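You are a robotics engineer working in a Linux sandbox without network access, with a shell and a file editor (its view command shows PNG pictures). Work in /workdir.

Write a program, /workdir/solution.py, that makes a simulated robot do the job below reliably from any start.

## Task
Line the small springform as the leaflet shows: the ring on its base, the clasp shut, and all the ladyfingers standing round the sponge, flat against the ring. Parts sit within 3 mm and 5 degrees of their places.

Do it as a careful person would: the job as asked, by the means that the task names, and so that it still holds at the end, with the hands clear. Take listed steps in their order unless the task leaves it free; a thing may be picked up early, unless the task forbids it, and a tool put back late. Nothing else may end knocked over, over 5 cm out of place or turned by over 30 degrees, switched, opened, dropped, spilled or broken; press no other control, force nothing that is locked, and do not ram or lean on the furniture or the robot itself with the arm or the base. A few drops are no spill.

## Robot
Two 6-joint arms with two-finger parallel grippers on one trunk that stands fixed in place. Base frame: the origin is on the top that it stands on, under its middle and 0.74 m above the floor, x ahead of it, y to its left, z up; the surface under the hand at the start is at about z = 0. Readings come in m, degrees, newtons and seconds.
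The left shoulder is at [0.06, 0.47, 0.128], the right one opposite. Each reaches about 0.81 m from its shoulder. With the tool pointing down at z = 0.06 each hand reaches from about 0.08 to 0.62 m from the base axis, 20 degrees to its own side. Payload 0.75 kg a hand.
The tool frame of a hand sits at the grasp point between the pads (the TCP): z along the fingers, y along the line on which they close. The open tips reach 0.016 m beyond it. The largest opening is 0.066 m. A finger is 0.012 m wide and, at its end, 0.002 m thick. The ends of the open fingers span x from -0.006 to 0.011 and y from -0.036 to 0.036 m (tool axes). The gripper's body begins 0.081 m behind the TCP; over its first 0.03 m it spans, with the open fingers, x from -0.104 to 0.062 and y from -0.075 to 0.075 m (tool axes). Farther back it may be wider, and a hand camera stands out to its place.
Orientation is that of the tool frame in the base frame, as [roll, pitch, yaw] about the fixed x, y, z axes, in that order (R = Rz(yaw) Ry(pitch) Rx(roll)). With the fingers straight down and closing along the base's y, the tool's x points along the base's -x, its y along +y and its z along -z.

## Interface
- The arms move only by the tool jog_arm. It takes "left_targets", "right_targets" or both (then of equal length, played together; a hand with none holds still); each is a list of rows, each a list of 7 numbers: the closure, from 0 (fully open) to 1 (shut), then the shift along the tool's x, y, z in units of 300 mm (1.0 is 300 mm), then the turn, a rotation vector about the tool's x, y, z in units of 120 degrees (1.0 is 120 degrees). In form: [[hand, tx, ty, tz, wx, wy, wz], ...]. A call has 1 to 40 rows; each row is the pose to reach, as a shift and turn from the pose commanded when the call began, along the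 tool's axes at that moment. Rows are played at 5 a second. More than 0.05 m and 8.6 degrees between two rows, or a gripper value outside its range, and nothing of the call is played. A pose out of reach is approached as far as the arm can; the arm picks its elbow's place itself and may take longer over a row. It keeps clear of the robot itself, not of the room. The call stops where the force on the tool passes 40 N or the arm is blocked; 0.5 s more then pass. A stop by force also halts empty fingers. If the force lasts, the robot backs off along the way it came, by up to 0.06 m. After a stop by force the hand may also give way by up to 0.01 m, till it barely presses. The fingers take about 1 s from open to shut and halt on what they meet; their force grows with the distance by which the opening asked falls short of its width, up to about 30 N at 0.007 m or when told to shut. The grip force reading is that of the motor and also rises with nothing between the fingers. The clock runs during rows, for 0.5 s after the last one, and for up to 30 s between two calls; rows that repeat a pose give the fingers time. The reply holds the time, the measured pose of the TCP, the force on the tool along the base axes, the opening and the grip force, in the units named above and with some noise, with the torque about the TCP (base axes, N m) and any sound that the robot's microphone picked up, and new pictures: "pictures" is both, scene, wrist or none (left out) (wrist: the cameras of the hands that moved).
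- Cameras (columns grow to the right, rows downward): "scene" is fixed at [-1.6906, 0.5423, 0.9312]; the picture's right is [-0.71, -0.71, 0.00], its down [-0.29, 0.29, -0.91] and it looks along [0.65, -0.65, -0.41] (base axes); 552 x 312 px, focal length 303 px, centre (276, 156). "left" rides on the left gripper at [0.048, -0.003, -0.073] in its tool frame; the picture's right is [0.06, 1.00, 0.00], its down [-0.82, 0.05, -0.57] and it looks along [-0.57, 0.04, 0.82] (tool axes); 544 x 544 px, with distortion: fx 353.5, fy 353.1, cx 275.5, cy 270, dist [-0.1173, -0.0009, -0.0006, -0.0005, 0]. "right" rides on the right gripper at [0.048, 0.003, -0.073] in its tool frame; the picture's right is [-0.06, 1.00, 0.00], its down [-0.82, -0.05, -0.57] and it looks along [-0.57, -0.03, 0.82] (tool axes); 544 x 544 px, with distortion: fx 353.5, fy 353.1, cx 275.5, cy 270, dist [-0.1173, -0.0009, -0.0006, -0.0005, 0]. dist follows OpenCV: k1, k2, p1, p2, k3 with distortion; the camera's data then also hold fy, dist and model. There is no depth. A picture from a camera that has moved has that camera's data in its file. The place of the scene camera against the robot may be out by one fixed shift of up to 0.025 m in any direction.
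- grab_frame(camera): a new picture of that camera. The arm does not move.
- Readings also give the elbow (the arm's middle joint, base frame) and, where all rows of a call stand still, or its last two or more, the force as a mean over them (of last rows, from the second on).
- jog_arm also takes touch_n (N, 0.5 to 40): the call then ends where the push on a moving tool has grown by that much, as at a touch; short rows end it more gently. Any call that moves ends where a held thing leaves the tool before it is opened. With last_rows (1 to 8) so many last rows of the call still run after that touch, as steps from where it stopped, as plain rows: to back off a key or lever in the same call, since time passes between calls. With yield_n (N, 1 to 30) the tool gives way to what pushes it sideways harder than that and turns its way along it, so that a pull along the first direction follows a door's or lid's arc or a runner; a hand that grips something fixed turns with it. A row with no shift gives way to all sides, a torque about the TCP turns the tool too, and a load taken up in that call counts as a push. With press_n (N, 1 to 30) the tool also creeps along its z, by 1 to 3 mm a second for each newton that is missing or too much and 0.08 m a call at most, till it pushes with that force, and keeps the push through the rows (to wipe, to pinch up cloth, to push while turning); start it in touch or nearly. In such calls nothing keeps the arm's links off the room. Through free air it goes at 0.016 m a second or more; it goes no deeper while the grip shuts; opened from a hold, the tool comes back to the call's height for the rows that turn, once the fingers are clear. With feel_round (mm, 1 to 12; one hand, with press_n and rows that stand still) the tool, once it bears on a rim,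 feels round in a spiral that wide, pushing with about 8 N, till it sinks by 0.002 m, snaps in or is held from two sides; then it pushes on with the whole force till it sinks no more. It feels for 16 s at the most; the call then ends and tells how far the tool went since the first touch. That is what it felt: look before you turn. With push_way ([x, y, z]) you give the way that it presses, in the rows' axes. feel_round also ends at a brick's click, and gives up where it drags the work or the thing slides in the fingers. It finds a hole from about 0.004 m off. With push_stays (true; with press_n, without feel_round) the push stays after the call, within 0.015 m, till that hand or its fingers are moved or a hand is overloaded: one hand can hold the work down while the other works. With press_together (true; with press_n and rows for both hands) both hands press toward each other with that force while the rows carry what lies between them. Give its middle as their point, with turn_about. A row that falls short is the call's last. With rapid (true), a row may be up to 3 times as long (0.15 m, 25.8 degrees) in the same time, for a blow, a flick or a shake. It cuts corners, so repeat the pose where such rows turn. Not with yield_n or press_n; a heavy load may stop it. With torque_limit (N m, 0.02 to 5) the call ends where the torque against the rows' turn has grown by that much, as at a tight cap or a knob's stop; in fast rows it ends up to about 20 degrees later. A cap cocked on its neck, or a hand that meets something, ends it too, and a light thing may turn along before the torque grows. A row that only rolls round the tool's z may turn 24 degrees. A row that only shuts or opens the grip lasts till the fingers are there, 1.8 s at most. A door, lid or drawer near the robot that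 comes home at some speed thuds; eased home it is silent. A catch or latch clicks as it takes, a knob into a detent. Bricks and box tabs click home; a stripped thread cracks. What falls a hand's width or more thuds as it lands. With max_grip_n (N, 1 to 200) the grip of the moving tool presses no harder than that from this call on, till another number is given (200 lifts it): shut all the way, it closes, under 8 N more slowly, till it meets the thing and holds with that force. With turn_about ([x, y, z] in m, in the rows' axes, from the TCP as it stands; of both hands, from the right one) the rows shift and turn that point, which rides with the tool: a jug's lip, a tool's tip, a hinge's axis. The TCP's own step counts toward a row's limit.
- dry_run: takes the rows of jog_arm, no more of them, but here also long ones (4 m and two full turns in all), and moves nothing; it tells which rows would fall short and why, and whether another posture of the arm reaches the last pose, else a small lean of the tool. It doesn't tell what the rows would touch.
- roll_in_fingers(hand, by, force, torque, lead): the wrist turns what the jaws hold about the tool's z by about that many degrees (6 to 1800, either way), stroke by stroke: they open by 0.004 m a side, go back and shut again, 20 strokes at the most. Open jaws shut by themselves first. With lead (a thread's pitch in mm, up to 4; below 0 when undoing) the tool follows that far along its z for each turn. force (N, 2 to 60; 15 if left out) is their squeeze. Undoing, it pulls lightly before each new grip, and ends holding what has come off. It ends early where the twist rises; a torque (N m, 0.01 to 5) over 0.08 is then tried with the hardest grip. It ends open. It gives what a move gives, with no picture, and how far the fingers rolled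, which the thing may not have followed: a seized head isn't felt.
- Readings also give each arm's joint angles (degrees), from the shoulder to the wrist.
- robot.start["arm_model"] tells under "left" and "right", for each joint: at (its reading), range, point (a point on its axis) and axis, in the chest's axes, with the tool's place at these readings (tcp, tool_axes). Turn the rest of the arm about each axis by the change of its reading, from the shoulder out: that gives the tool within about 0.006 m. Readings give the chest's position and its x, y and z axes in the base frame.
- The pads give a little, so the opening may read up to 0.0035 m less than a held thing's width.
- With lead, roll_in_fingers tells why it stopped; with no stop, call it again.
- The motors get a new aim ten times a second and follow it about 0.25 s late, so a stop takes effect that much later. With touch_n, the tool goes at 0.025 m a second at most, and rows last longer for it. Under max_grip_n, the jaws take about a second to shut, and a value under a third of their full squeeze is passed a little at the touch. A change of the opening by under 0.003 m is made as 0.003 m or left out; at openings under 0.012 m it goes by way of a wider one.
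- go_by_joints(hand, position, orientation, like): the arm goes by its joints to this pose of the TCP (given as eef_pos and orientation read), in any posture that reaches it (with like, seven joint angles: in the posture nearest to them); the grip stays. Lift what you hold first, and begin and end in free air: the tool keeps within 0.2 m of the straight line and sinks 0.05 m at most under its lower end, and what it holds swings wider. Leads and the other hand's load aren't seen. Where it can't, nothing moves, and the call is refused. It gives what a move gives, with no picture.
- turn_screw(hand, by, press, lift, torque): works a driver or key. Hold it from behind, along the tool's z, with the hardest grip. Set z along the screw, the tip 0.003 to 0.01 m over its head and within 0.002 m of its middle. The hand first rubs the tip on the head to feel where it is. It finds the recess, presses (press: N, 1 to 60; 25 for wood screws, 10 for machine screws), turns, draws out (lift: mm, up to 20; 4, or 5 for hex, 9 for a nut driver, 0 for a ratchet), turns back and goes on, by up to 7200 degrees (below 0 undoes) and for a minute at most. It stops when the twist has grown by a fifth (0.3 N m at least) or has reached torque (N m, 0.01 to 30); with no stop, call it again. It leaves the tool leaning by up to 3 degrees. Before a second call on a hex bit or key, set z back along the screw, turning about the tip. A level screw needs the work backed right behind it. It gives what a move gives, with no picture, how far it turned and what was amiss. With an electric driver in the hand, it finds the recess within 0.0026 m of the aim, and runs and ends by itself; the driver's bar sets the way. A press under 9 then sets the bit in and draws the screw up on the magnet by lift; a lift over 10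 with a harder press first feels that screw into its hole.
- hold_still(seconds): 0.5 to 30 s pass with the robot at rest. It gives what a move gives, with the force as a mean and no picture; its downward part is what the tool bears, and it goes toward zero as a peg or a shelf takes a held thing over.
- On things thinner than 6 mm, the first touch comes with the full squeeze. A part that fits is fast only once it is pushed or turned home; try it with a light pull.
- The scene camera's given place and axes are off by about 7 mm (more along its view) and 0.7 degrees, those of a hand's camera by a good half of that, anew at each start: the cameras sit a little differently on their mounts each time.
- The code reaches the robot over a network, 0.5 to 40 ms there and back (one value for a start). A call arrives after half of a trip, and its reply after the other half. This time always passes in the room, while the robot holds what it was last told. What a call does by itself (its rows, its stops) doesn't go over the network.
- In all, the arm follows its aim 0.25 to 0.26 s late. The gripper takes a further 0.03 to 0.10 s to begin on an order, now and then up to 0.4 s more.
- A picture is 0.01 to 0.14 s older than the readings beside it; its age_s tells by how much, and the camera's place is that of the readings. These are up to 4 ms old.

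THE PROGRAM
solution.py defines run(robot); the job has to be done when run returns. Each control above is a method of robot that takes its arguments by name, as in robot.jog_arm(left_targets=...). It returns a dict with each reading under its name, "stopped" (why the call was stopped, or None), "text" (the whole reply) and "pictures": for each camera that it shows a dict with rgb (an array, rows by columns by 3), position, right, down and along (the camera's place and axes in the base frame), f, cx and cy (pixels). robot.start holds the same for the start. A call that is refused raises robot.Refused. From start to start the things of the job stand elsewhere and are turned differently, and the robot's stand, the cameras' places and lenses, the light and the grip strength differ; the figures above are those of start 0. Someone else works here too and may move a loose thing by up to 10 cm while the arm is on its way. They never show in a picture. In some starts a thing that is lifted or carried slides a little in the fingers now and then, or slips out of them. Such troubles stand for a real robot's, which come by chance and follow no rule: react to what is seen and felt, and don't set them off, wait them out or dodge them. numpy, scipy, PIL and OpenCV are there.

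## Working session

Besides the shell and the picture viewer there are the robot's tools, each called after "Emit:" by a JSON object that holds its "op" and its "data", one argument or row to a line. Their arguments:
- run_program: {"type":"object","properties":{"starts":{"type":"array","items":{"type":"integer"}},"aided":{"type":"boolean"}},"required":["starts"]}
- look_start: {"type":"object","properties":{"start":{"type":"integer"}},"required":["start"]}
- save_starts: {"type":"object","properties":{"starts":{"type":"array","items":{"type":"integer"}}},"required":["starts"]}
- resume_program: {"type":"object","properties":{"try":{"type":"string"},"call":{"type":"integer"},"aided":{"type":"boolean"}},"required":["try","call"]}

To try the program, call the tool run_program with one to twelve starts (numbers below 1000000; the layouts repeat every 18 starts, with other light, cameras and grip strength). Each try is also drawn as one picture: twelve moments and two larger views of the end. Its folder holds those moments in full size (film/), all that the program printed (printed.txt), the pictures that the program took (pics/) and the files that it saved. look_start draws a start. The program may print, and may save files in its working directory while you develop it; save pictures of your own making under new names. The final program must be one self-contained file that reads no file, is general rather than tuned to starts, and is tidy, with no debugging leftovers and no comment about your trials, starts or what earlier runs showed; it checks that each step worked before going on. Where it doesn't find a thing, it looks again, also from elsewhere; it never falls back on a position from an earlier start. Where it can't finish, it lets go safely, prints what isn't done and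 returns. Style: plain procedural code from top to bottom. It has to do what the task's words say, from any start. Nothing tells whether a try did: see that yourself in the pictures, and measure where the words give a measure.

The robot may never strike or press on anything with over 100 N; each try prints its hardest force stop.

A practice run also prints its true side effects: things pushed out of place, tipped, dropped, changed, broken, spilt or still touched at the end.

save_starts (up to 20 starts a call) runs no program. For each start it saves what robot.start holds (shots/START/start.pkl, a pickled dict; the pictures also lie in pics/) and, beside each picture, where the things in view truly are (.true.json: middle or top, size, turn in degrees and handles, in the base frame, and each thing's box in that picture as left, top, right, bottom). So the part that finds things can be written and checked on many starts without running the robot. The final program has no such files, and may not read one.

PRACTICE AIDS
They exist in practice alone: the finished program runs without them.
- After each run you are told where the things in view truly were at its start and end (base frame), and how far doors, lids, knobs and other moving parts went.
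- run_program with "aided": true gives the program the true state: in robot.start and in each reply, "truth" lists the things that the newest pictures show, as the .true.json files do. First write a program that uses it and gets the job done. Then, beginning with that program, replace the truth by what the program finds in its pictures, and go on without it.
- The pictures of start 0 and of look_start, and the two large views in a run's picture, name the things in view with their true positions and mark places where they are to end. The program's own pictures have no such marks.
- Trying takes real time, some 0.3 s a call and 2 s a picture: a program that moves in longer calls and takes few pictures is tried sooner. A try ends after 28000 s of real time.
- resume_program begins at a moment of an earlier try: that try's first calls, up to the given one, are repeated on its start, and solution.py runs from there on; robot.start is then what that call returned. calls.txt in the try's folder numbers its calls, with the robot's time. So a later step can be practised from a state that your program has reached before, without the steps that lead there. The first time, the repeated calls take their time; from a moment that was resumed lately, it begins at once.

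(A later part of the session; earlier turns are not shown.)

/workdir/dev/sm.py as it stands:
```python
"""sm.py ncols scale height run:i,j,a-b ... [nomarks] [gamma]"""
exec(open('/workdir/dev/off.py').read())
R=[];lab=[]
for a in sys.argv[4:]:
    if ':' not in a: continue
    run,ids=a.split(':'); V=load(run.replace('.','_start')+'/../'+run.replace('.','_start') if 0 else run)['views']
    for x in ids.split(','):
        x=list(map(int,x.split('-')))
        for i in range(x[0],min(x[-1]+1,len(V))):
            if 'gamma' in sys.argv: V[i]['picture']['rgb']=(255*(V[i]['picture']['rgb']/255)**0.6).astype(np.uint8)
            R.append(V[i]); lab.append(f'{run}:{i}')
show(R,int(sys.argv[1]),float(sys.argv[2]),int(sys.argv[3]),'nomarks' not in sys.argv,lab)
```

```bash
cd /workdir/dev; for s in 38 39; do echo == $s; grep "CHECK\|PRINT" ../runs/032_start$s/say.txt | grep " z 4[89]\.\|PRINT" | sed 's/ladyfinger /L/; s/   CHECK//' | cut -c1-150 ; done
```

```text
== 38
[c113 v37 t155]  L1 r 54.1 az 45.6 z 49.0 out -0.6 tang 0.0 yaw 0.9 TRUE r 53.8 az 45.6 z 49 tilt 1 yaw -0.6 dtool -0.0 0.3
[c134 v45 t178]  L2 r 54.6 az 74.7 z 49.1 out -0.6 tang 0.1 yaw 1.0 TRUE r 54.0 az 75.0 z 49 tilt 0 yaw 0.0 dtool -0.3 0.6
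[c155 v53 t201]  L3 r 54.3 az 105.7 z 49.1 out -0.4 tang 0.1 yaw -0.2 TRUE r 54.4 az 105.6 z 49 tilt 0 yaw -0.6 dtool 0.1 -0.1
[c178 v62 t225]  L4 r 54.8 az 136.2 z 49.1 out 0.2 tang 0.1 yaw -0.8 TRUE r 54.9 az 136.5 z 49 tilt 0 yaw -1.5 dtool -0.3 -0.1
[c199 v70 t250]  L5 r 55.2 az 164.5 z 49.0 out 0.1 tang -0.0 yaw 0.7 TRUE r 55.6 az 163.7 z 49 tilt 0 yaw 0.3 dtool -0.8 0.4
[c228 v81 t284]  L6 r 54.8 az -166.3 z 49.1 out -0.1 tang -0.1 yaw 2.2 TRUE r 55.2 az -166.4 z 49 tilt 1 yaw 0.4 dtool -0.1 0.4
[c249 v89 t307]  L7 r 55.5 az -136.1 z 49.1 out 0.4 tang -0.1 yaw 2.5 TRUE r 54.6 az -135.6 z 49 tilt 0 yaw -0.4 dtool 0.5 -0.9
[c270 v97 t332]  L8 r 54.0 az -104.9 z 49.1 out -0.4 tang -0.1 yaw -0.6 TRUE r 54.7 az -104.2 z 49 tilt 1 yaw -0.8 dtool 0.7 0.7
[c297 v107 t364]  L9 r 55.4 az -75.9 z 49.1 out 0.1 tang -0.1 yaw -0.0 TRUE r 54.4 az -74.4 z 49 tilt 0 yaw -1.6 dtool 1.3 -1.0
[c318 v115 t390]  L10 r 55.2 az -46.3 z 49.1 out 0.3 tang -0.0 yaw 0.4 TRUE r 54.6 az -45.6 z 49 tilt 0 yaw -0.4 dtool 0.7 -0.6
[c339 v123 t416]  L11 r 54.3 az -15.9 z 49.1 out 0.4 tang 0.0 yaw 0.7 TRUE r 53.3 az -14.3 z 49 tilt 0 yaw -1.7 dtool -1.5 1.0
[c360 v131 t441]  L12 r 55.2 az 15.4 z 49.1 out 0.2 tang 0.1 yaw 0.3 TRUE r 55.4 az 15.9 z 49 tilt 0 yaw 0.1 dtool -0.5 -0.2
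[c367 v134 t455]  L1 r 50.6 az 42.8 z 49.1 out -5.8 tang -1.1 yaw 9.1 TRUE r 54.7 az 45.5 z 49 tilt 0 yaw -0.5 dtool -4.8 -0.2
[c367 v134 t455]  L2 r 54.6 az 74.2 z 49.0 out 0.3 tang -0.1 yaw -0.8 TRUE r 54.0 az 75.0 z 49 tilt 0 yaw 0.0 dtool 0.5 0.8
[c367 v134 t455]  L3 r 55.3 az 104.6 z 49.1 out -0.2 tang -0.0 yaw -0.7 TRUE r 54.4 az 105.6 z 49 tilt 0 yaw -1.6 dtool 1.2 0.4
[c367 v134 t455]  L4 r 56.0 az 134.8 z 49.3 out -1.1 tang 0.1 yaw -2.5 TRUE r 54.7 az 135.5 z 49 tilt 0 yaw -1.5 dtool 1.2 -0.7
[c367 v134 t455]  L5 r 55.3 az 163.0 z 49.1 out -0.3 tang 0.1 yaw 1.1 TRUE r 54.8 az 164.3 z 49 tilt 0 yaw -0.3 dtool 1.3 -0.4
[c367 v134 t455]  L6 r 55.3 az -167.1 z 49.1 out -0.6 tang -0.1 yaw 1.7 TRUE r 55.2 az -166.4 z 49 tilt 0 yaw 0.4 dtool 0.6 -0.4
[c367 v134 t455]  L7 r 55.2 az -137.7 z 49.0 out -0.1 tang -0.1 yaw 1.5 TRUE r 54.6 az -135.6 z 49 tilt 0 yaw -0.4 dtool 0.7 -2.0
[c367 v134 t455]  L8 r 54.1 az -106.6 z 49.1 out 0.1 tang -0.2 yaw -0.7 TRUE r 53.4 az -105.8 z 49 tilt 0 yaw -0.2 dtool -0.7 -0.8
[c367 v134 t455]  L9 r 55.2 az -75.6 z 49.3 out -0.2 tang -0.0 yaw -2.3 TRUE r 54.4 az -74.4 z 49 tilt 0 yaw -1.6 dtool -1.2 -0.7
[c367 v134 t455]  L10 r 54.8 az -46.5 z 49.3 out 0.0 tang 0.0 yaw 0.4 TRUE r 54.6 az -45.6 z 49 tilt 0 yaw -0.4 dtool -0.8 -0.3
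[c367 v134 t455]  L11 r 53.6 az -15.5 z 48.9 out 0.2 tang 0.1 yaw -0.9 TRUE r 53.3 az -14.3 z 49 tilt 0 yaw -1.7 dtool -1.1 0.2
[c367 v134 t455]  L12 r 56.1 az 12.8 z 49.0 out -1.9 tang 0.2 yaw -3.9 TRUE r 55.4 az 15.9 z 49 tilt 0 yaw 0.1 dtool -2.3 2.0
[c384 v138 t474]  L1 r 54.9 az 46.9 z 49.1 out 0.2 tang 0.1 yaw -0.6 TRUE r 54.1 az 47.7 z 49 tilt 0 yaw -0.7 dtool -0.8 0.8
[c399 v141 t491]  L7 r 56.2 az -134.9 z 49.0 out -2.2 tang -0.1 yaw 2.4 TRUE r 54.9 az -133.5 z 49 tilt 0 yaw 0.5 dtool 1.4 -1.3
[c426 v149 t518]  L12 r 54.3 az 16.6 z 49.2 out -0.5 tang 0.1 yaw -0.4 TRUE r 53.8 az 17.6 z 49 tilt 0 yaw -1.6 dtool -0.9 0.5
[c426 v149 t518] PRINT Trouble: ladyfingers had shifted and were set again
[c433 v152 t532]  L1 r 54.7 az 47.2 z 49.1 out 0.1 tang 0.1 yaw -1.3 TRUE r 54.3 az 48.8 z 49 tilt 0 yaw -2.8 dtool -0.4 1.4
[c433 v152 t532]  L2 r 54.5 az 76.8 z 49.0 out 0.2 tang -0.0 yaw -5.4 TRUE r 53.8 az 78.0 z 49 tilt 0 yaw -6.0 dtool 0.7 1.1
[c433 v152 t532]  L3 r 55.5 az 105.0 z 49.1 out -0.4 tang -0.1 yaw -0.3 TRUE r 54.4 az 105.6 z 49 tilt 0 yaw -0.6 dtool 1.2 -0.1
[c433 v152 t532]  L4 r 55.7 az 134.7 z 49.3 out -0.7 tang 0.1 yaw -2.1 TRUE r 54.7 az 135.5 z 49 tilt 0 yaw -1.5 dtool 1.2 -0.4
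[c433 v152 t532]  L5 r 55.1 az 163.0 z 49.1 out 0.1 tang -0.0 yaw 0.3 TRUE r 54.8 az 164.3 z 49 tilt 0 yaw -0.3 dtool 1.3 -0.2
[c433 v152 t532]  L6 r 54.9 az -166.9 z 49.1 out 0.0 tang -0.4 yaw 0.1 TRUE r 54.8 az -165.4 z 49 tilt 0 yaw -0.6 dtool 1.2 -0.8
[c433 v152 t532]  L7 r 56.1 az -135.0 z 49.1 out -0.9 tang -0.0 yaw 0.1 TRUE r 54.9 az -133.5 z 49 tilt 0 yaw 0.5 dtool -0.2 -1.9
[c433 v152 t532]  L8 r 54.2 az -106.2 z 49.2 out 0.1 tang -0.2 yaw -0.8 TRUE r 54.0 az -105.0 z 49 tilt 0 yaw -1.0 dtool -0.1 -1.2
[c433 v152 t532]  L9 r 55.4 az -75.8 z 49.4 out -0.2 tang 0.2 yaw -2.5 TRUE r 55.7 az -75.0 z 49 tilt 0 yaw -1.0 dtool -0.0 -0.8
[c433 v152 t532]  L10 r 54.9 az -46.8 z 49.3 out 0.1 tang 0.1 yaw 0.9 TRUE r 54.6 az -45.6 z 49 tilt 0 yaw -0.4 dtool -1.1 -0.4
[c433 v152 t532]  L11 r 53.6 az -15.7 z 48.8 out 0.3 tang 0.1 yaw -1.9 TRUE r 54.0 az -15.0 z 49 tilt 0 yaw -1.0 dtool -0.6 -0.4
[c433 v152 t532]  L12 r 54.4 az 16.4 z 49.2 out 0.1 tang 0.0 yaw -0.9 TRUE r 54.1 az 16.6 z 49 tilt 0 yaw -0.6 dtool -0.0 0.3
[c433 v152 t532] PRINT The springform is lined.
== 39
[c114 v37 t157]  L1 r 56.1 az 45.5 z 49.0 out 0.2 tang -0.1 yaw 0.9 TRUE r 56.5 az 46.3 z 49 tilt 1 yaw -1.3 dtool -0.8 -0.4
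[c137 v46 t180]  L2 r 54.9 az 75.7 z 49.1 out 0.2 tang 0.1 yaw 0.2 TRUE r 55.2 az 76.5 z 49 tilt 1 yaw -1.5 dtool -0.8 -0.2
[c158 v54 t203]  L3 r 55.7 az 104.6 z 49.1 out 1.4 tang 0.0 yaw 1.3 TRUE r 54.7 az 104.9 z 49 tilt 0 yaw 1.1 dtool -0.3 1.0
[c179 v62 t228]  L4 r 54.5 az 135.6 z 49.2 out 0.7 tang 0.1 yaw -0.7 TRUE r 55.1 az 134.5 z 49 tilt 1 yaw 0.5 dtool -1.0 0.6
[c200 v70 t253]  L5 r 54.4 az 165.2 z 49.1 out 0.7 tang 0.0 yaw -1.1 TRUE r 54.6 az 164.3 z 49 tilt 0 yaw 1.7 dtool -0.8 0.1
[c226 v80 t283]  L6 r 53.1 az -164.5 z 49.3 out 0.4 tang -0.2 yaw -0.4 TRUE r 52.5 az -164.7 z 49 tilt 0 yaw 0.7 dtool -0.2 -0.6
[c249 v89 t309]  L7 r 55.1 az -135.5 z 49.2 out 0.5 tang 0.1 yaw -0.3 TRUE r 54.1 az -135.3 z 49 tilt 0 yaw 1.3 dtool 0.3 -1.0
[c283 v102 t345]  L8 r 55.3 az -106.6 z 49.2 out -0.1 tang 0.2 yaw 1.7 TRUE r 55.3 az -106.4 z 49 tilt 0 yaw 3.4 dtool 0.2 -0.0
[c304 v110 t370]  L9 r 55.1 az -76.1 z 49.3 out -0.1 tang 0.1 yaw 1.5 TRUE r 54.7 az -75.1 z 49 tilt 0 yaw 1.1 dtool 0.9 -0.3
[c328 v119 t399]  L10 r 56.0 az -46.1 z 49.2 out -0.5 tang 0.1 yaw 0.5 TRUE r 54.9 az -46.5 z 49 tilt 0 yaw 0.5 dtool 0.4 1.1
[c349 v127 t425]  L11 r 54.4 az -16.3 z 49.2 out 0.8 tang 0.2 yaw 1.2 TRUE r 53.2 az -15.8 z 49 tilt 0 yaw -0.2 dtool -0.5 1.3
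[c373 v136 t453]  L12 r 54.7 az 15.3 z 49.1 out 0.4 tang 0.1 yaw -1.7 TRUE r 54.4 az 15.9 z 49 tilt 0 yaw -1.9 dtool -0.5 0.3
[c380 v139 t467]  L1 r 55.6 az 46.6 z 48.9 out 0.2 tang -0.3 yaw -1.3 TRUE r 55.5 az 46.5 z 49 tilt 0 yaw -1.5 dtool 0.1 -0.0
[c380 v139 t467]  L2 r 55.0 az 76.7 z 49.0 out -0.0 tang 0.1 yaw -2.0 TRUE r 55.2 az 76.5 z 49 tilt 0 yaw -1.5 dtool -0.1 -0.2
[c380 v139 t467]  L3 r 55.8 az 105.6 z 49.1 out -0.5 tang -0.1 yaw 1.1 TRUE r 54.7 az 104.9 z 49 tilt 0 yaw 0.1 dtool 0.6 -1.0
[c380 v139 t467]  L4 r 54.7 az 135.5 z 49.2 out -0.4 tang 0.0 yaw -1.1 TRUE r 54.1 az 134.7 z 49 tilt 0 yaw 0.3 dtool -0.3 -0.9
[c380 v139 t467]  L5 r 54.7 az 164.9 z 49.1 out 0.0 tang -0.1 yaw 0.1 TRUE r 54.6 az 164.3 z 49 tilt 0 yaw 0.7 dtool -0.6 -0.1
[c380 v139 t467]  L6 r 53.0 az -164.3 z 49.2 out 0.1 tang -0.1 yaw 0.5 TRUE r 52.5 az -164.7 z 49 tilt 0 yaw 0.7 dtool -0.6 -0.3
[c380 v139 t467]  L7 r 55.2 az -136.3 z 48.9 out -0.0 tang 0.1 yaw 0.4 TRUE r 54.9 az -136.5 z 49 tilt 0 yaw 2.5 dtool -0.3 0.0
[c380 v139 t467]  L8 r 55.2 az -106.0 z 49.1 out 0.2 tang -0.0 yaw 3.1 TRUE r 55.3 az -106.4 z 49 tilt 0 yaw 3.4 dtool 0.1 0.4
[c380 v139 t467]  L9 r 54.8 az -75.9 z 49.4 out 0.2 tang 0.1 yaw 1.4 TRUE r 55.0 az -76.1 z 49 tilt 0 yaw 2.1 dtool 0.3 0.1
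[c380 v139 t467]  L10 r 55.1 az -46.2 z 49.2 out 0.4 tang 0.2 yaw 1.6 TRUE r 54.9 az -46.5 z 49 tilt 0 yaw 0.5 dtool 0.1 0.3
[c380 v139 t467]  L11 r 53.7 az -15.6 z 48.7 out 0.4 tang 0.2 yaw 0.3 TRUE r 53.2 az -15.8 z 49 tilt 0 yaw -0.2 dtool 0.2 0.6
[c380 v139 t467]  L12 r 54.3 az 15.9 z 49.0 out 0.3 tang -0.1 yaw -2.3 TRUE r 54.4 az 15.9 z 49 tilt 0 yaw -1.9 dtool -0.1 -0.1
[c380 v139 t467] PRINT The springform is lined.
```

View /workdir/runs/032_start38/film.png

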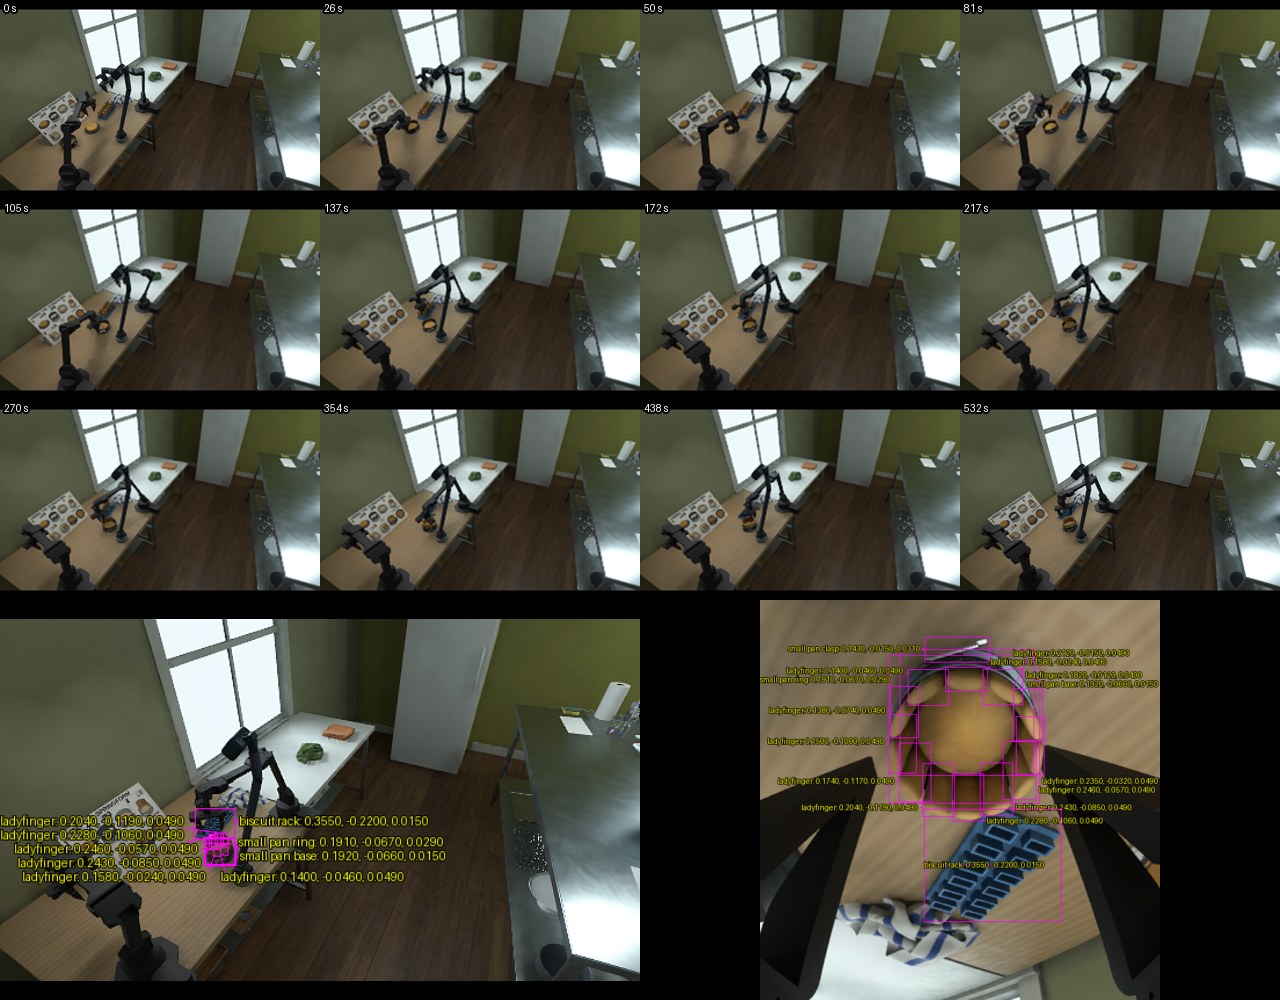

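```bash
cd /workdir/dev; grep " v13[234] " ../runs/032_start38/say.txt | grep -v CHECK | sed 's/ladyfinger /L/' | cut -c1-150; python3 sm.py 3 1 400 032.38:132,133,134 032.37:159,160,161
```

```text
[c363 v132 t447]   fit base OK n123 q0.94 chi1 d2.0 (190.7 -64.2 0.0 yaw -91.0 lean 0.0) 
[c363 v132 t447]   fit ring OK n86 q0.63 chi1 d0.1 (-1.9 2.6 3.2 yaw -35.5 lean 0.1) base
[c363 v132 t447]   fit lever unseen 0
[c363 v132 t447]   fit L1 OK n30 q1.00 chi17 d4.4 (40.5 38.6 45.9 yaw 134.7 lean 1.7) ring
[c363 v132 t447]   fit L2 OK n26 q1.00 chi11 d3.8 (16.6 52.5 45.9 yaw 164.1 lean 0.4) ring
[c363 v132 t447]   fit L3 OK n30 q0.97 chi8 d3.2 (-12.6 52.4 45.8 yaw -163.7 lean 0.7) ring
[c363 v132 t447]   fit L4 OK n34 q0.85 chi6 d2.6 (-37.9 37.1 45.9 yaw -135.0 lean 1.6) ring
[c363 v132 t447]   fit L5 OK n31 q1.00 chi22 d4.1 (-50.3 13.0 45.8 yaw -104.0 lean 0.9) ring
[c363 v132 t447]   fit L6 OK n30 q0.90 chi19 d4.5 (-50.4 -15.4 45.9 yaw -73.4 lean 1.4) ring
[c363 v132 t447]   fit L7 OK n14 q1.00 chi8 d2.8 (-36.6 -39.2 46.0 yaw -46.1 lean 0.8) ring
[c363 v132 t447]   fit L8 OK n29 q0.93 chi5 d2.3 (-10.9 -53.2 45.9 yaw -16.1 lean 0.2) ring
[c363 v132 t447]   fit L9 OK n30 q1.00 chi7 d2.9 (17.9 -53.8 45.9 yaw 14.1 lean 0.7) ring
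[c363 v132 t447]   fit L10 OK n28 q1.00 chi3 d1.8 (41.6 -39.5 45.9 yaw 45.2 lean 0.9) ring
[c363 v132 t447]   fit L11 OK n29 q1.00 chi2 d1.6 (55.0 -14.2 45.7 yaw 74.8 lean 0.4) ring
[c363 v132 t447]   fit L12 OK n31 q1.00 chi1 d0.6 (55.9 14.4 45.8 yaw 105.7 lean 0.4) ring
[c364 v132 t451] move right [167.4 -90.6 191.4] yaw 52 err [-1.1  0.9  1.1] [ 0.4 -0.1 -0.2] F [3.4, 8.4, 2.7] w 65.5
[c365 v133 t451]   fit base OK n147 q0.88 chi0 d0.5 (190.2 -64.9 0.0 yaw -90.8 lean 0.0) 
[c365 v133 t451]   fit ring FAIL n32 q0.47 chi5 d0.0 (-1.9 2.4 3.2 yaw -35.7 lean 0.1) base
[c365 v133 t451]   fit lever unseen 0
[c365 v133 t451]   fit L1 OK n31 q0.94 chi5 d0.7 (40.9 38.3 45.7 yaw 135.7 lean 0.8) ring
[c365 v133 t451]   fit L2 OK n29 q1.00 chi3 d0.5 (17.1 51.9 45.8 yaw 164.4 lean 0.5) ring
[c365 v133 t451]   fit L3 OK n30 q1.00 chi1 d0.2 (-11.9 52.5 45.8 yaw -164.8 lean 0.6) ring
[c365 v133 t451]   fit L4 OK n24 q0.92 chi2 d0.3 (-37.4 38.0 46.1 yaw -135.9 lean 1.5) ring
[c365 v133 t451]   fit L5 OK n28 q1.00 chi1 d0.4 (-50.3 14.1 46.0 yaw -104.8 lean 0.7) ring
[c365 v133 t451]   fit L6 OK n28 q1.00 chi1 d0.3 (-50.6 -14.4 45.9 yaw -74.5 lean 1.0) ring
[c365 v133 t451]   fit L7 OK n31 q1.00 chi4 d0.9 (-36.7 -39.3 45.7 yaw -45.2 lean 0.6) ring
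[c365 v133 t451]   fit L8 OK n30 q0.97 chi1 d0.2 (-11.3 -53.0 46.0 yaw -15.7 lean 0.1) ring
[c365 v133 t451]   fit L9 OK n33 q0.97 chi2 d0.2 (17.8 -54.1 46.0 yaw 13.2 lean 0.1) ring
[c365 v133 t451]   fit L10 OK n25 q1.00 chi1 d0.2 (41.6 -39.8 45.9 yaw 44.9 lean 0.5) ring
[c365 v133 t451]   fit L11 OK n24 q1.00 chi2 d0.3 (55.0 -14.3 45.5 yaw 74.6 lean 0.4) ring
[c365 v133 t451]   fit L12 FAIL n26 q0.65 chi0 d0.0 (55.9 14.4 45.8 yaw 105.7 lean 0.3) ring
[c365 v133 t451]   fit L12 FAIL n25 q0.68 chi3 d0.0 (55.7 14.3 45.8 yaw 105.7 lean 0.0) ring
[c365 v133 t451]   fit L12 OK n38 q0.82 chi17 d6.5 (58.5 13.9 46.5 yaw 101.0 lean 5.9) ring
[c365 v133 t451]   fit L12 FAIL n44 q0.34 chi11 d0.0 (46.3 11.6 44.3 yaw 106.0 lean 20.0) ring
[c366 v133 t455] move right [168.5 -37.3 191.4] yaw -48 err [-1.5 -0.  -0.7] [-0.3  0.5  0. ] F [-1.6, -10.5, -4.1] w 65.5
[c367 v134 t455]   fit base OK n139 q0.86 chi0 d0.8 (190.0 -65.5 0.0 yaw -90.8 lean 0.0) 
[c367 v134 t455]   fit ring OK n75 q0.69 chi23 d0.4 (-1.8 2.2 3.2 yaw -36.0 lean 0.1) base
[c367 v134 t455]   fit lever OK n32 q0.94 chi17 d1.8 (12.0 -68.6 28.0 yaw -179.9 lean 0.0) ring
[c367 v134 t455]   fit L1 FAIL n29 q0.59 chi3 d0.0 (41.0 38.0 45.7 yaw 135.2 lean 0.7) ring
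[c367 v134 t455]   fit L1 FAIL n32 q0.69 chi1 d0.0 (40.6 37.8 45.8 yaw 135.2 lean 0.0) ring
[c367 v134 t455]   fit L1 OK n41 q0.83 chi3 d2.2 (39.5 33.8 45.9 yaw 141.9 lean 6.2) ring
[c367 v134 t455]   fit L1 FAIL n28 q0.39 chi5 d0.0 (34.3 31.4 44.3 yaw 135.6 lean 20.0) ring
[c367 v134 t455]   fit L2 OK n32 q0.94 chi1 d0.2 (17.2 51.8 45.7 yaw 163.8 lean 0.3) ring
[c367 v134 t455]   fit L3 OK n42 q0.90 chi3 d0.3 (-11.5 52.6 45.8 yaw -165.9 lean 0.2) ring
[c367 v134 t455]   fit L4 OK n30 q0.87 chi4 d0.3 (-37.0 38.6 46.2 yaw -137.3 lean 1.2) ring
[c367 v134 t455]   fit L5 OK n23 q0.87 chi3 d0.3 (-50.3 15.0 45.9 yaw -105.2 lean 0.4) ring
[c367 v134 t455]   fit L6 OK n31 q0.81 chi5 d0.4 (-51.3 -13.4 45.9 yaw -74.8 lean 0.7) ring
[c367 v134 t455]   fit L7 FAIL n29 q0.76 chi3 d0.0 (-37.6 -38.6 45.7 yaw -45.9 lean 0.4) ring
[c367 v134 t455]   fit L7 OK n33 q0.79 chi0 d0.8 (-38.3 -38.0 45.8 yaw -46.3 lean 0.0) ring
[c367 v134 t455]   fit L7 OK n29 q0.83 chi19 d6.1 (-40.5 -37.1 46.7 yaw -37.5 lean 4.2) ring
[c367 v134 t455]   fit L7 FAIL n40 q0.23 chi12 d0.0 (-30.3 -31.5 44.3 yaw -46.9 lean 20.0) ring
[c367 v134 t455]   fit L8 OK n28 q0.96 chi7 d0.6 (-12.9 -52.8 45.8 yaw -17.3 lean 0.1) ring
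[c367 v134 t455]   fit L9 OK n23 q1.00 chi0 d0.1 (16.3 -54.3 46.1 yaw 12.2 lean 0.1) ring
[c367 v134 t455]   fit L10 OK n31 q1.00 chi3 d0.1 (40.3 -40.5 46.0 yaw 44.1 lean 0.1) ring
[c367 v134 t455]   fit L11 OK n30 q0.97 chi2 d0.2 (54.2 -15.1 45.5 yaw 73.6 lean 0.3) ring
[c367 v134 t455]   fit L12 FAIL n28 q0.57 chi1 d0.0 (58.2 13.1 46.5 yaw 99.9 lean 6.1) ring
[c367 v134 t455]   fit L12 OK n24 q0.79 chi8 d2.1 (57.3 11.7 45.7 yaw 99.0 lean 1.8) ring
[c367 v134 t455]   fit L12 FAIL n24 q0.62 chi3 d0.0 (52.5 9.7 45.8 yaw 101.9 lean 8.0) ring
[c367 v134 t455]   fit L12 FAIL n42 q0.52 chi11 d0.0 (46.6 8.5 44.3 yaw 101.9 lean 20.0) ring
[c368 v134 t458] move right [ 195.  -103.9  130.1] yaw 8 err [0.5 0.6 1.7] [ 0.1 -0.4 -0.1] F [2.9, 9.3, 0.6] w 47.5
```

View /workdir/pics/a.png

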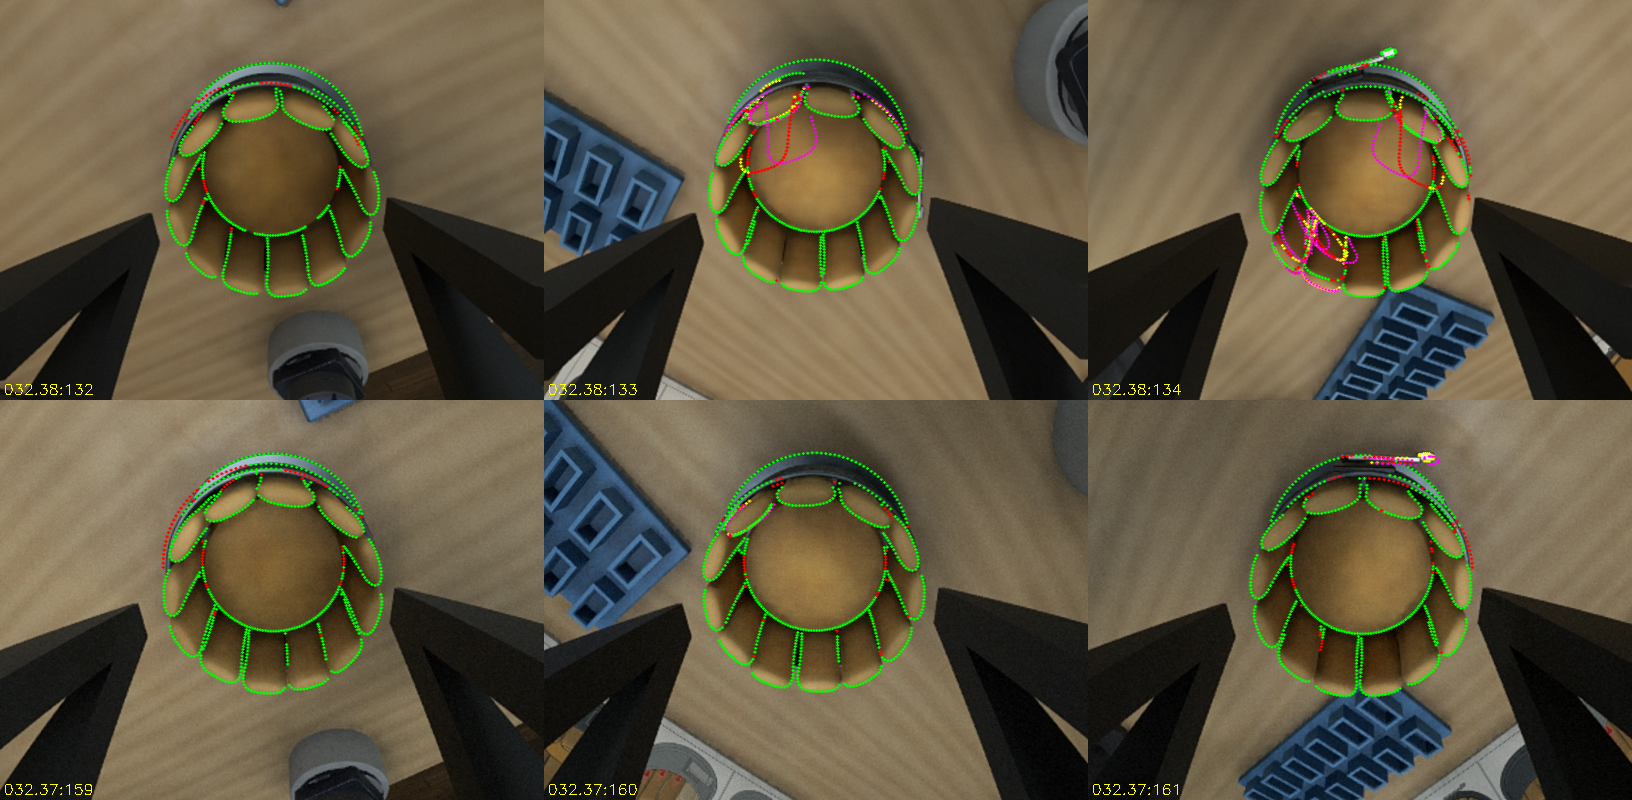

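```bash
cd /workdir/dev; for s in 24 34 35 36 37 38 39 40; do echo -n "$s: "; grep "fit ring OK.*base" ../runs/032_start$s/say.txt | sed 's/.* v\([0-9]*\) .*q\([0-9.]*\) .*(\([-0-9.]*\) \([-0-9.]*\) .*/v\1:\3,\4/' | awk '{a[NR]=$0} END{for(i=1;i<=NR;i++) if(i%8==0||i>NR-6) printf "%s ",a[i]; print ""}'; done; grep " v1\(2[6-9]\|3[01]\) " ../runs/032_start38/say.txt | grep "fit \(ring\|base\|lever\)" | cut -c1-130
```

```text
24: v18:1.0,1.4 v24:0.4,1.0 v30:-0.5,0.3 v36:1.1,-0.8 v50:1.4,-0.6 v61:1.3,-0.6 v72:1.2,-0.5 v86:1.0,0.0 v97:1.3,0.3 v112:0.8,1.0 v123:0.5,-0.0 v138:1.4,1.3 v139:1.4,1.4 v140:1.4,1.6 v141:1.4,1.5 v142:1.3,1.7 v143:1.2,2.0 
34: v18:0.5,1.3 v24:-0.5,1.1 v31:0.8,-0.9 v45:0.9,-0.8 v56:0.9,-0.8 v70:1.0,-0.7 v81:1.0,-0.6 v95:0.2,0.2 v106:-0.3,0.3 v120:-0.8,1.5 v128:-0.7,2.2 v129:-0.8,2.3 v130:-0.8,2.3 v131:-0.8,2.4 v132:-0.8,2.2 v133:-0.7,2.2 
35: v21:0.9,0.8 v27:0.4,-0.9 v34:1.0,-1.1 v45:1.0,-0.8 v56:1.0,-0.7 v70:1.1,-0.4 v81:1.0,-0.3 v89:0.9,-0.1 v103:0.8,0.1 v114:0.6,0.1 v125:0.3,0.2 v140:0.8,-0.4 v149:0.8,-0.1 v150:0.8,-0.0 v151:0.8,-0.0 v152:0.8,-0.1 v153:0.7,-0.1 v154:0.7,-0.0 
36: v18:0.3,1.4 v24:-0.5,0.8 v31:0.6,-1.1 v45:0.8,-0.9 v56:0.7,-0.9 v70:0.6,-0.4 v81:0.5,-0.4 v92:0.3,-0.1 v103:-0.4,0.1 v117:-0.7,-0.2 v128:-0.4,1.1 v134:-0.1,2.2 v135:-0.2,2.3 v136:-0.3,2.3 v137:-0.4,2.4 v138:-0.4,2.2 v139:-0.4,2.2 
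37: v18:1.2,0.7 v24:-0.5,1.0 v31:0.7,-0.7 v42:0.8,-0.8 v56:0.7,-0.8 v64:0.6,-0.9 v75:0.7,-0.9 v86:1.0,-0.9 v97:0.0,0.9 v108:-0.2,1.0 v123:-0.7,1.0 v134:-0.6,1.2 v154:-1.0,3.2 v160:-1.0,3.2 v161:-1.0,3.3 v163:-0.9,3.3 v164:-0.9,3.3 v165:-0.9,3.3 v167:-0.9,3.3 
38: v18:0.8,1.1 v25:-0.3,0.1 v35:1.2,-0.4 v49:1.1,-0.5 v60:1.1,-0.4 v74:1.0,-0.2 v85:-0.3,0.4 v96:-0.8,0.7 v107:-1.0,0.9 v121:-1.4,2.2 v132:-1.9,2.6 v144:-1.6,2.1 v147:-1.6,2.1 v148:-1.5,2.2 v149:-1.5,2.1 v150:-1.5,2.1 v151:-1.5,2.1 v152:-1.5,2.1 
39: v18:0.6,1.2 v25:-0.5,1.1 v35:1.0,-0.9 v46:1.1,-0.6 v60:1.1,-0.1 v74:1.0,-0.2 v85:-0.0,0.1 v96:-0.1,0.3 v107:-0.8,0.1 v118:-0.2,-0.4 v134:-0.7,2.4 v135:-0.7,2.4 v136:-0.7,2.3 v137:-0.6,2.1 v138:-0.4,1.9 v139:-0.6,2.0 
40: v18:0.8,0.9 v24:0.9,-0.3 v31:0.1,-1.5 v41:0.7,-1.2 v55:0.8,-0.9 v69:0.8,-0.4 v80:0.6,-0.5 v94:0.7,-0.6 v105:0.6,-0.4 v116:0.1,-0.8 v130:1.4,0.1 v131:1.5,0.2 v132:1.5,0.3 v133:1.4,0.4 v134:1.3,0.6 v135:1.1,0.8 
[c350 v127 t431]   fit base OK n131 q0.95 chi2 d2.4 (191.3 -64.7 0.0 yaw -91.2 lean 0.0) 
[c350 v127 t431]   fit ring OK n45 q0.87 chi1 d0.5 (-1.6 2.3 3.2 yaw -35.3 lean 0.1) base
[c352 v128 t434]   fit base OK n89 q0.96 chi3 d1.1 (191.0 -64.5 0.0 yaw -91.1 lean 0.0) 
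[c352 v128 t434]   fit ring OK n25 q0.76 chi0 d0.1 (-1.7 2.5 3.2 yaw -35.4 lean 0.1) base
[c354 v129 t435]   fit base OK n95 q0.98 chi1 d0.4 (190.8 -64.5 0.0 yaw -91.1 lean 0.0) 
[c354 v129 t435]   fit ring OK n30 q0.93 chi1 d0.1 (-1.8 2.5 3.2 yaw -35.5 lean 0.1) base
[c356 v130 t437]   fit base OK n85 q0.99 chi2 d0.6 (190.4 -64.5 0.0 yaw -91.0 lean 0.0) 
[c356 v130 t437]   fit ring OK n28 q0.96 chi1 d0.1 (-1.8 2.6 3.2 yaw -35.5 lean 0.1) base
[c360 v131 t441]   fit base OK n101 q1.00 chi1 d0.9 (190.3 -64.4 0.0 yaw -91.0 lean 0.0) 
[c360 v131 t441]   fit ring OK n32 q0.88 chi0 d0.1 (-1.9 2.7 3.2 yaw -35.5 lean 0.1) base
[c360 v131 t441]   fit lever unseen 7
```

```bash
cd /workdir/dev; cat crop.py; cat pc.py; grep "fit ring OK.*base" ../runs/032_start37/say.txt | sed 's/.* v\([0-9]*\) .* n\([0-9]*\) q\([0-9.]*\) chi\([0-9]*\).*(\([-0-9.]*\) \([-0-9.]*\) .*yaw \([-0-9.]*\).*/v\1:n\2,c\4:\5,\6,\7/' | tail -75 | tr '\n' ' '
```

```text
"""crop.py ncols size run:i[:name] ..."""
exec(open('/workdir/dev/off.py').read())
ims=[]; S=int(sys.argv[2]); Ls={}
for a in sys.argv[3:]:
    run,i,*nm=a.split(':'); L=Ls.setdefault(run,None) or load(run); Ls[run]=L; r=L['views'][int(i)]
    F=[f for f in r['fits'] if 'p' in f and (nm[0] if nm else 'lady') in f['name']]
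    P=np.vstack([f['p'] for f in F]); c=(P.min(0)+P.max(0))/2; s=max(np.ptp(P,axis=0).max()*0.62,30); k=S/2/s
    M=np.array([[k,0,S/2-k*c[0]],[0,k,S/2-k*c[1]]]); im=cv2.warpAffine(r['picture']['rgb'][:,:,::-1],M,(S,S),flags=cv2.INTER_CUBIC)
    im=(255*(im/255)**0.7).astype(np.uint8)
    for f in F:
        for p,g in zip(f['p'],f['good']): cv2.circle(im,tuple(int(round(x)) for x in M@np.r_[p,1]),1,(0,255,0) if g else (0,0,255),-1)
    cv2.putText(im,a,(3,S-5),0,0.45,(0,255,255)); ims.append(im)
sheet(ims,int(sys.argv[1]),'/workdir/pics/a.png')
"""pc.py ncols size zoom thing run:i,j ...: crops round a thing"""
exec(open('/workdir/dev/off.py').read())
ims=[]; S=int(sys.argv[2]); k=float(sys.argv[3])
for a in sys.argv[5:]:
    run,I=a.split(':'); V=load(run)['views']
    for i in map(int,I.split(',')):
        restore(V[i]['snap']); v=dict(V[i]['picture'],hand=V[i]['hand']); c=project(v,in_camera(v,sys.argv[4].replace('L','ladyfinger '))[:3,3])
        M=np.array([[k,0,S/2-k*c[0]],[0,k,S/2-k*c[1]]]); im=cv2.warpAffine(V[i]['picture']['rgb'][:,:,::-1],M,(S,S),flags=cv2.INTER_CUBIC)
        for f in [f for f in V[i]['fits'] if f['name']==sys.argv[4].replace('L','ladyfinger ') and 'p' in f and sys.argv[4][0]=='L'][-1:]:
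            for p,g in zip(f['p'],f['good']): cv2.circle(im,tuple(int(round(x)) for x in M@np.r_[p,1]),1,(0,255,0) if g else (0,0,255),-1)
        cv2.putText(im,f'{run}:{i}',(3,S-5),0,0.4,(0,255,255)); ims.append(im)
sheet(ims,int(sys.argv[1]),'/workdir/pics/a.png')
v57:n30,c1:0.7,-0.8,-57.6 v58:n34,c0:0.7,-0.8,-57.6 v59:n31,c0:0.7,-0.8,-57.6 v60:n32,c0:0.6,-0.7,-57.6 v61:n31,c0:0.6,-0.7,-57.5 v62:n82,c0:0.6,-0.7,-57.5 v63:n77,c5:0.6,-0.9,-57.6 v64:n37,c2:0.6,-0.9,-57.6 v65:n40,c1:0.6,-0.8,-57.5 v66:n86,c0:0.7,-0.8,-57.5 v70:n92,c0:0.7,-1.0,-57.5 v71:n58,c0:0.7,-1.0,-57.5 v72:n43,c1:0.7,-0.9,-57.5 v73:n31,c0:0.7,-0.9,-57.5 v74:n31,c0:0.7,-0.9,-57.5 v75:n82,c1:0.7,-0.9,-57.5 v79:n143,c2:1.0,-0.9,-57.5 v80:n119,c1:1.0,-0.9,-57.5 v81:n55,c1:1.0,-0.9,-57.5 v82:n36,c18:1.0,-0.9,-57.6 v83:n31,c6:1.0,-0.9,-57.6 v84:n47,c24:1.0,-0.9,-57.7 v85:n35,c10:1.0,-0.9,-57.7 v86:n34,c7:1.0,-0.9,-57.7 v87:n31,c5:1.0,-0.8,-57.7 v88:n36,c6:1.0,-0.8,-57.8 v89:n111,c20:1.0,-0.7,-58.0 v93:n131,c12:0.1,0.7,-58.0 v94:n109,c3:-0.1,0.8,-58.0 v95:n58,c0:-0.0,0.9,-57.9 v96:n43,c1:-0.0,0.9,-57.8 v97:n44,c0:0.0,0.9,-57.7 v98:n108,c1:-0.0,0.9,-57.8 v102:n120,c0:-0.2,0.8,-57.8 v103:n97,c3:-0.2,0.9,-57.8 v104:n65,c0:-0.2,0.9,-57.8 v105:n41,c3:-0.2,1.0,-57.8 v106:n36,c4:-0.2,1.0,-57.8 v107:n42,c3:-0.2,1.0,-57.8 v108:n114,c1:-0.2,1.0,-57.8 v112:n110,c1:-0.4,0.8,-57.8 v113:n77,c4:-0.5,1.0,-57.7 v115:n46,c2:-0.4,1.1,-57.7 v116:n44,c0:-0.4,1.1,-57.7 v117:n41,c0:-0.4,1.2,-57.7 v118:n97,c5:-0.6,1.1,-57.7 v122:n101,c0:-0.5,1.0,-57.7 v123:n69,c3:-0.7,1.0,-57.7 v124:n64,c1:-0.7,1.0,-57.7 v125:n45,c1:-0.7,1.1,-57.7 v126:n87,c1:-0.7,1.2,-57.7 v130:n92,c0:-0.4,1.1,-57.7 v131:n59,c4:-0.6,1.0,-57.6 v132:n51,c3:-0.6,1.1,-57.6 v133:n36,c1:-0.6,1.1,-57.6 v134:n75,c4:-0.6,1.2,-57.6 v138:n36,c12:-1.4,2.6,-57.6 v141:n24,c1:-1.1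,2.8,-57.4 v142:n37,c5:-0.7,2.8,-56.9 v146:n26,c1:-1.0,3.0,-57.0 v151:n100,c1:-1.0,3.2,-57.0 v152:n49,c1:-1.0,3.1,-57.0 v153:n67,c6:-1.2,3.2,-57.0 v154:n43,c1:-1.0,3.2,-56.8 v155:n46,c0:-1.0,3.2,-56.8 v156:n44,c0:-1.0,3.2,-56.8 v157:n43,c0:-1.0,3.2,-56.8 v158:n62,c1:-0.9,3.3,-56.8 v159:n96,c0:-0.9,3.2,-56.8 v160:n34,c0:-1.0,3.2,-56.8 v161:n68,c3:-1.0,3.3,-56.8 v163:n20,c1:-0.9,3.3,-56.8 v164:n22,c0:-0.9,3.3,-56.8 v165:n26,c1:-0.9,3.3,-56.8 v167:n48,c0:-0.9,3.3,-56.8 
```

```bash
cd /workdir/dev; python3 crop.py 3 480 032.37:93:ring 032.37:130:ring 032.37:138:ring 032.37:151:ring 032.37:153:ring 032.38:121:ring
```

```text
(no output)
```

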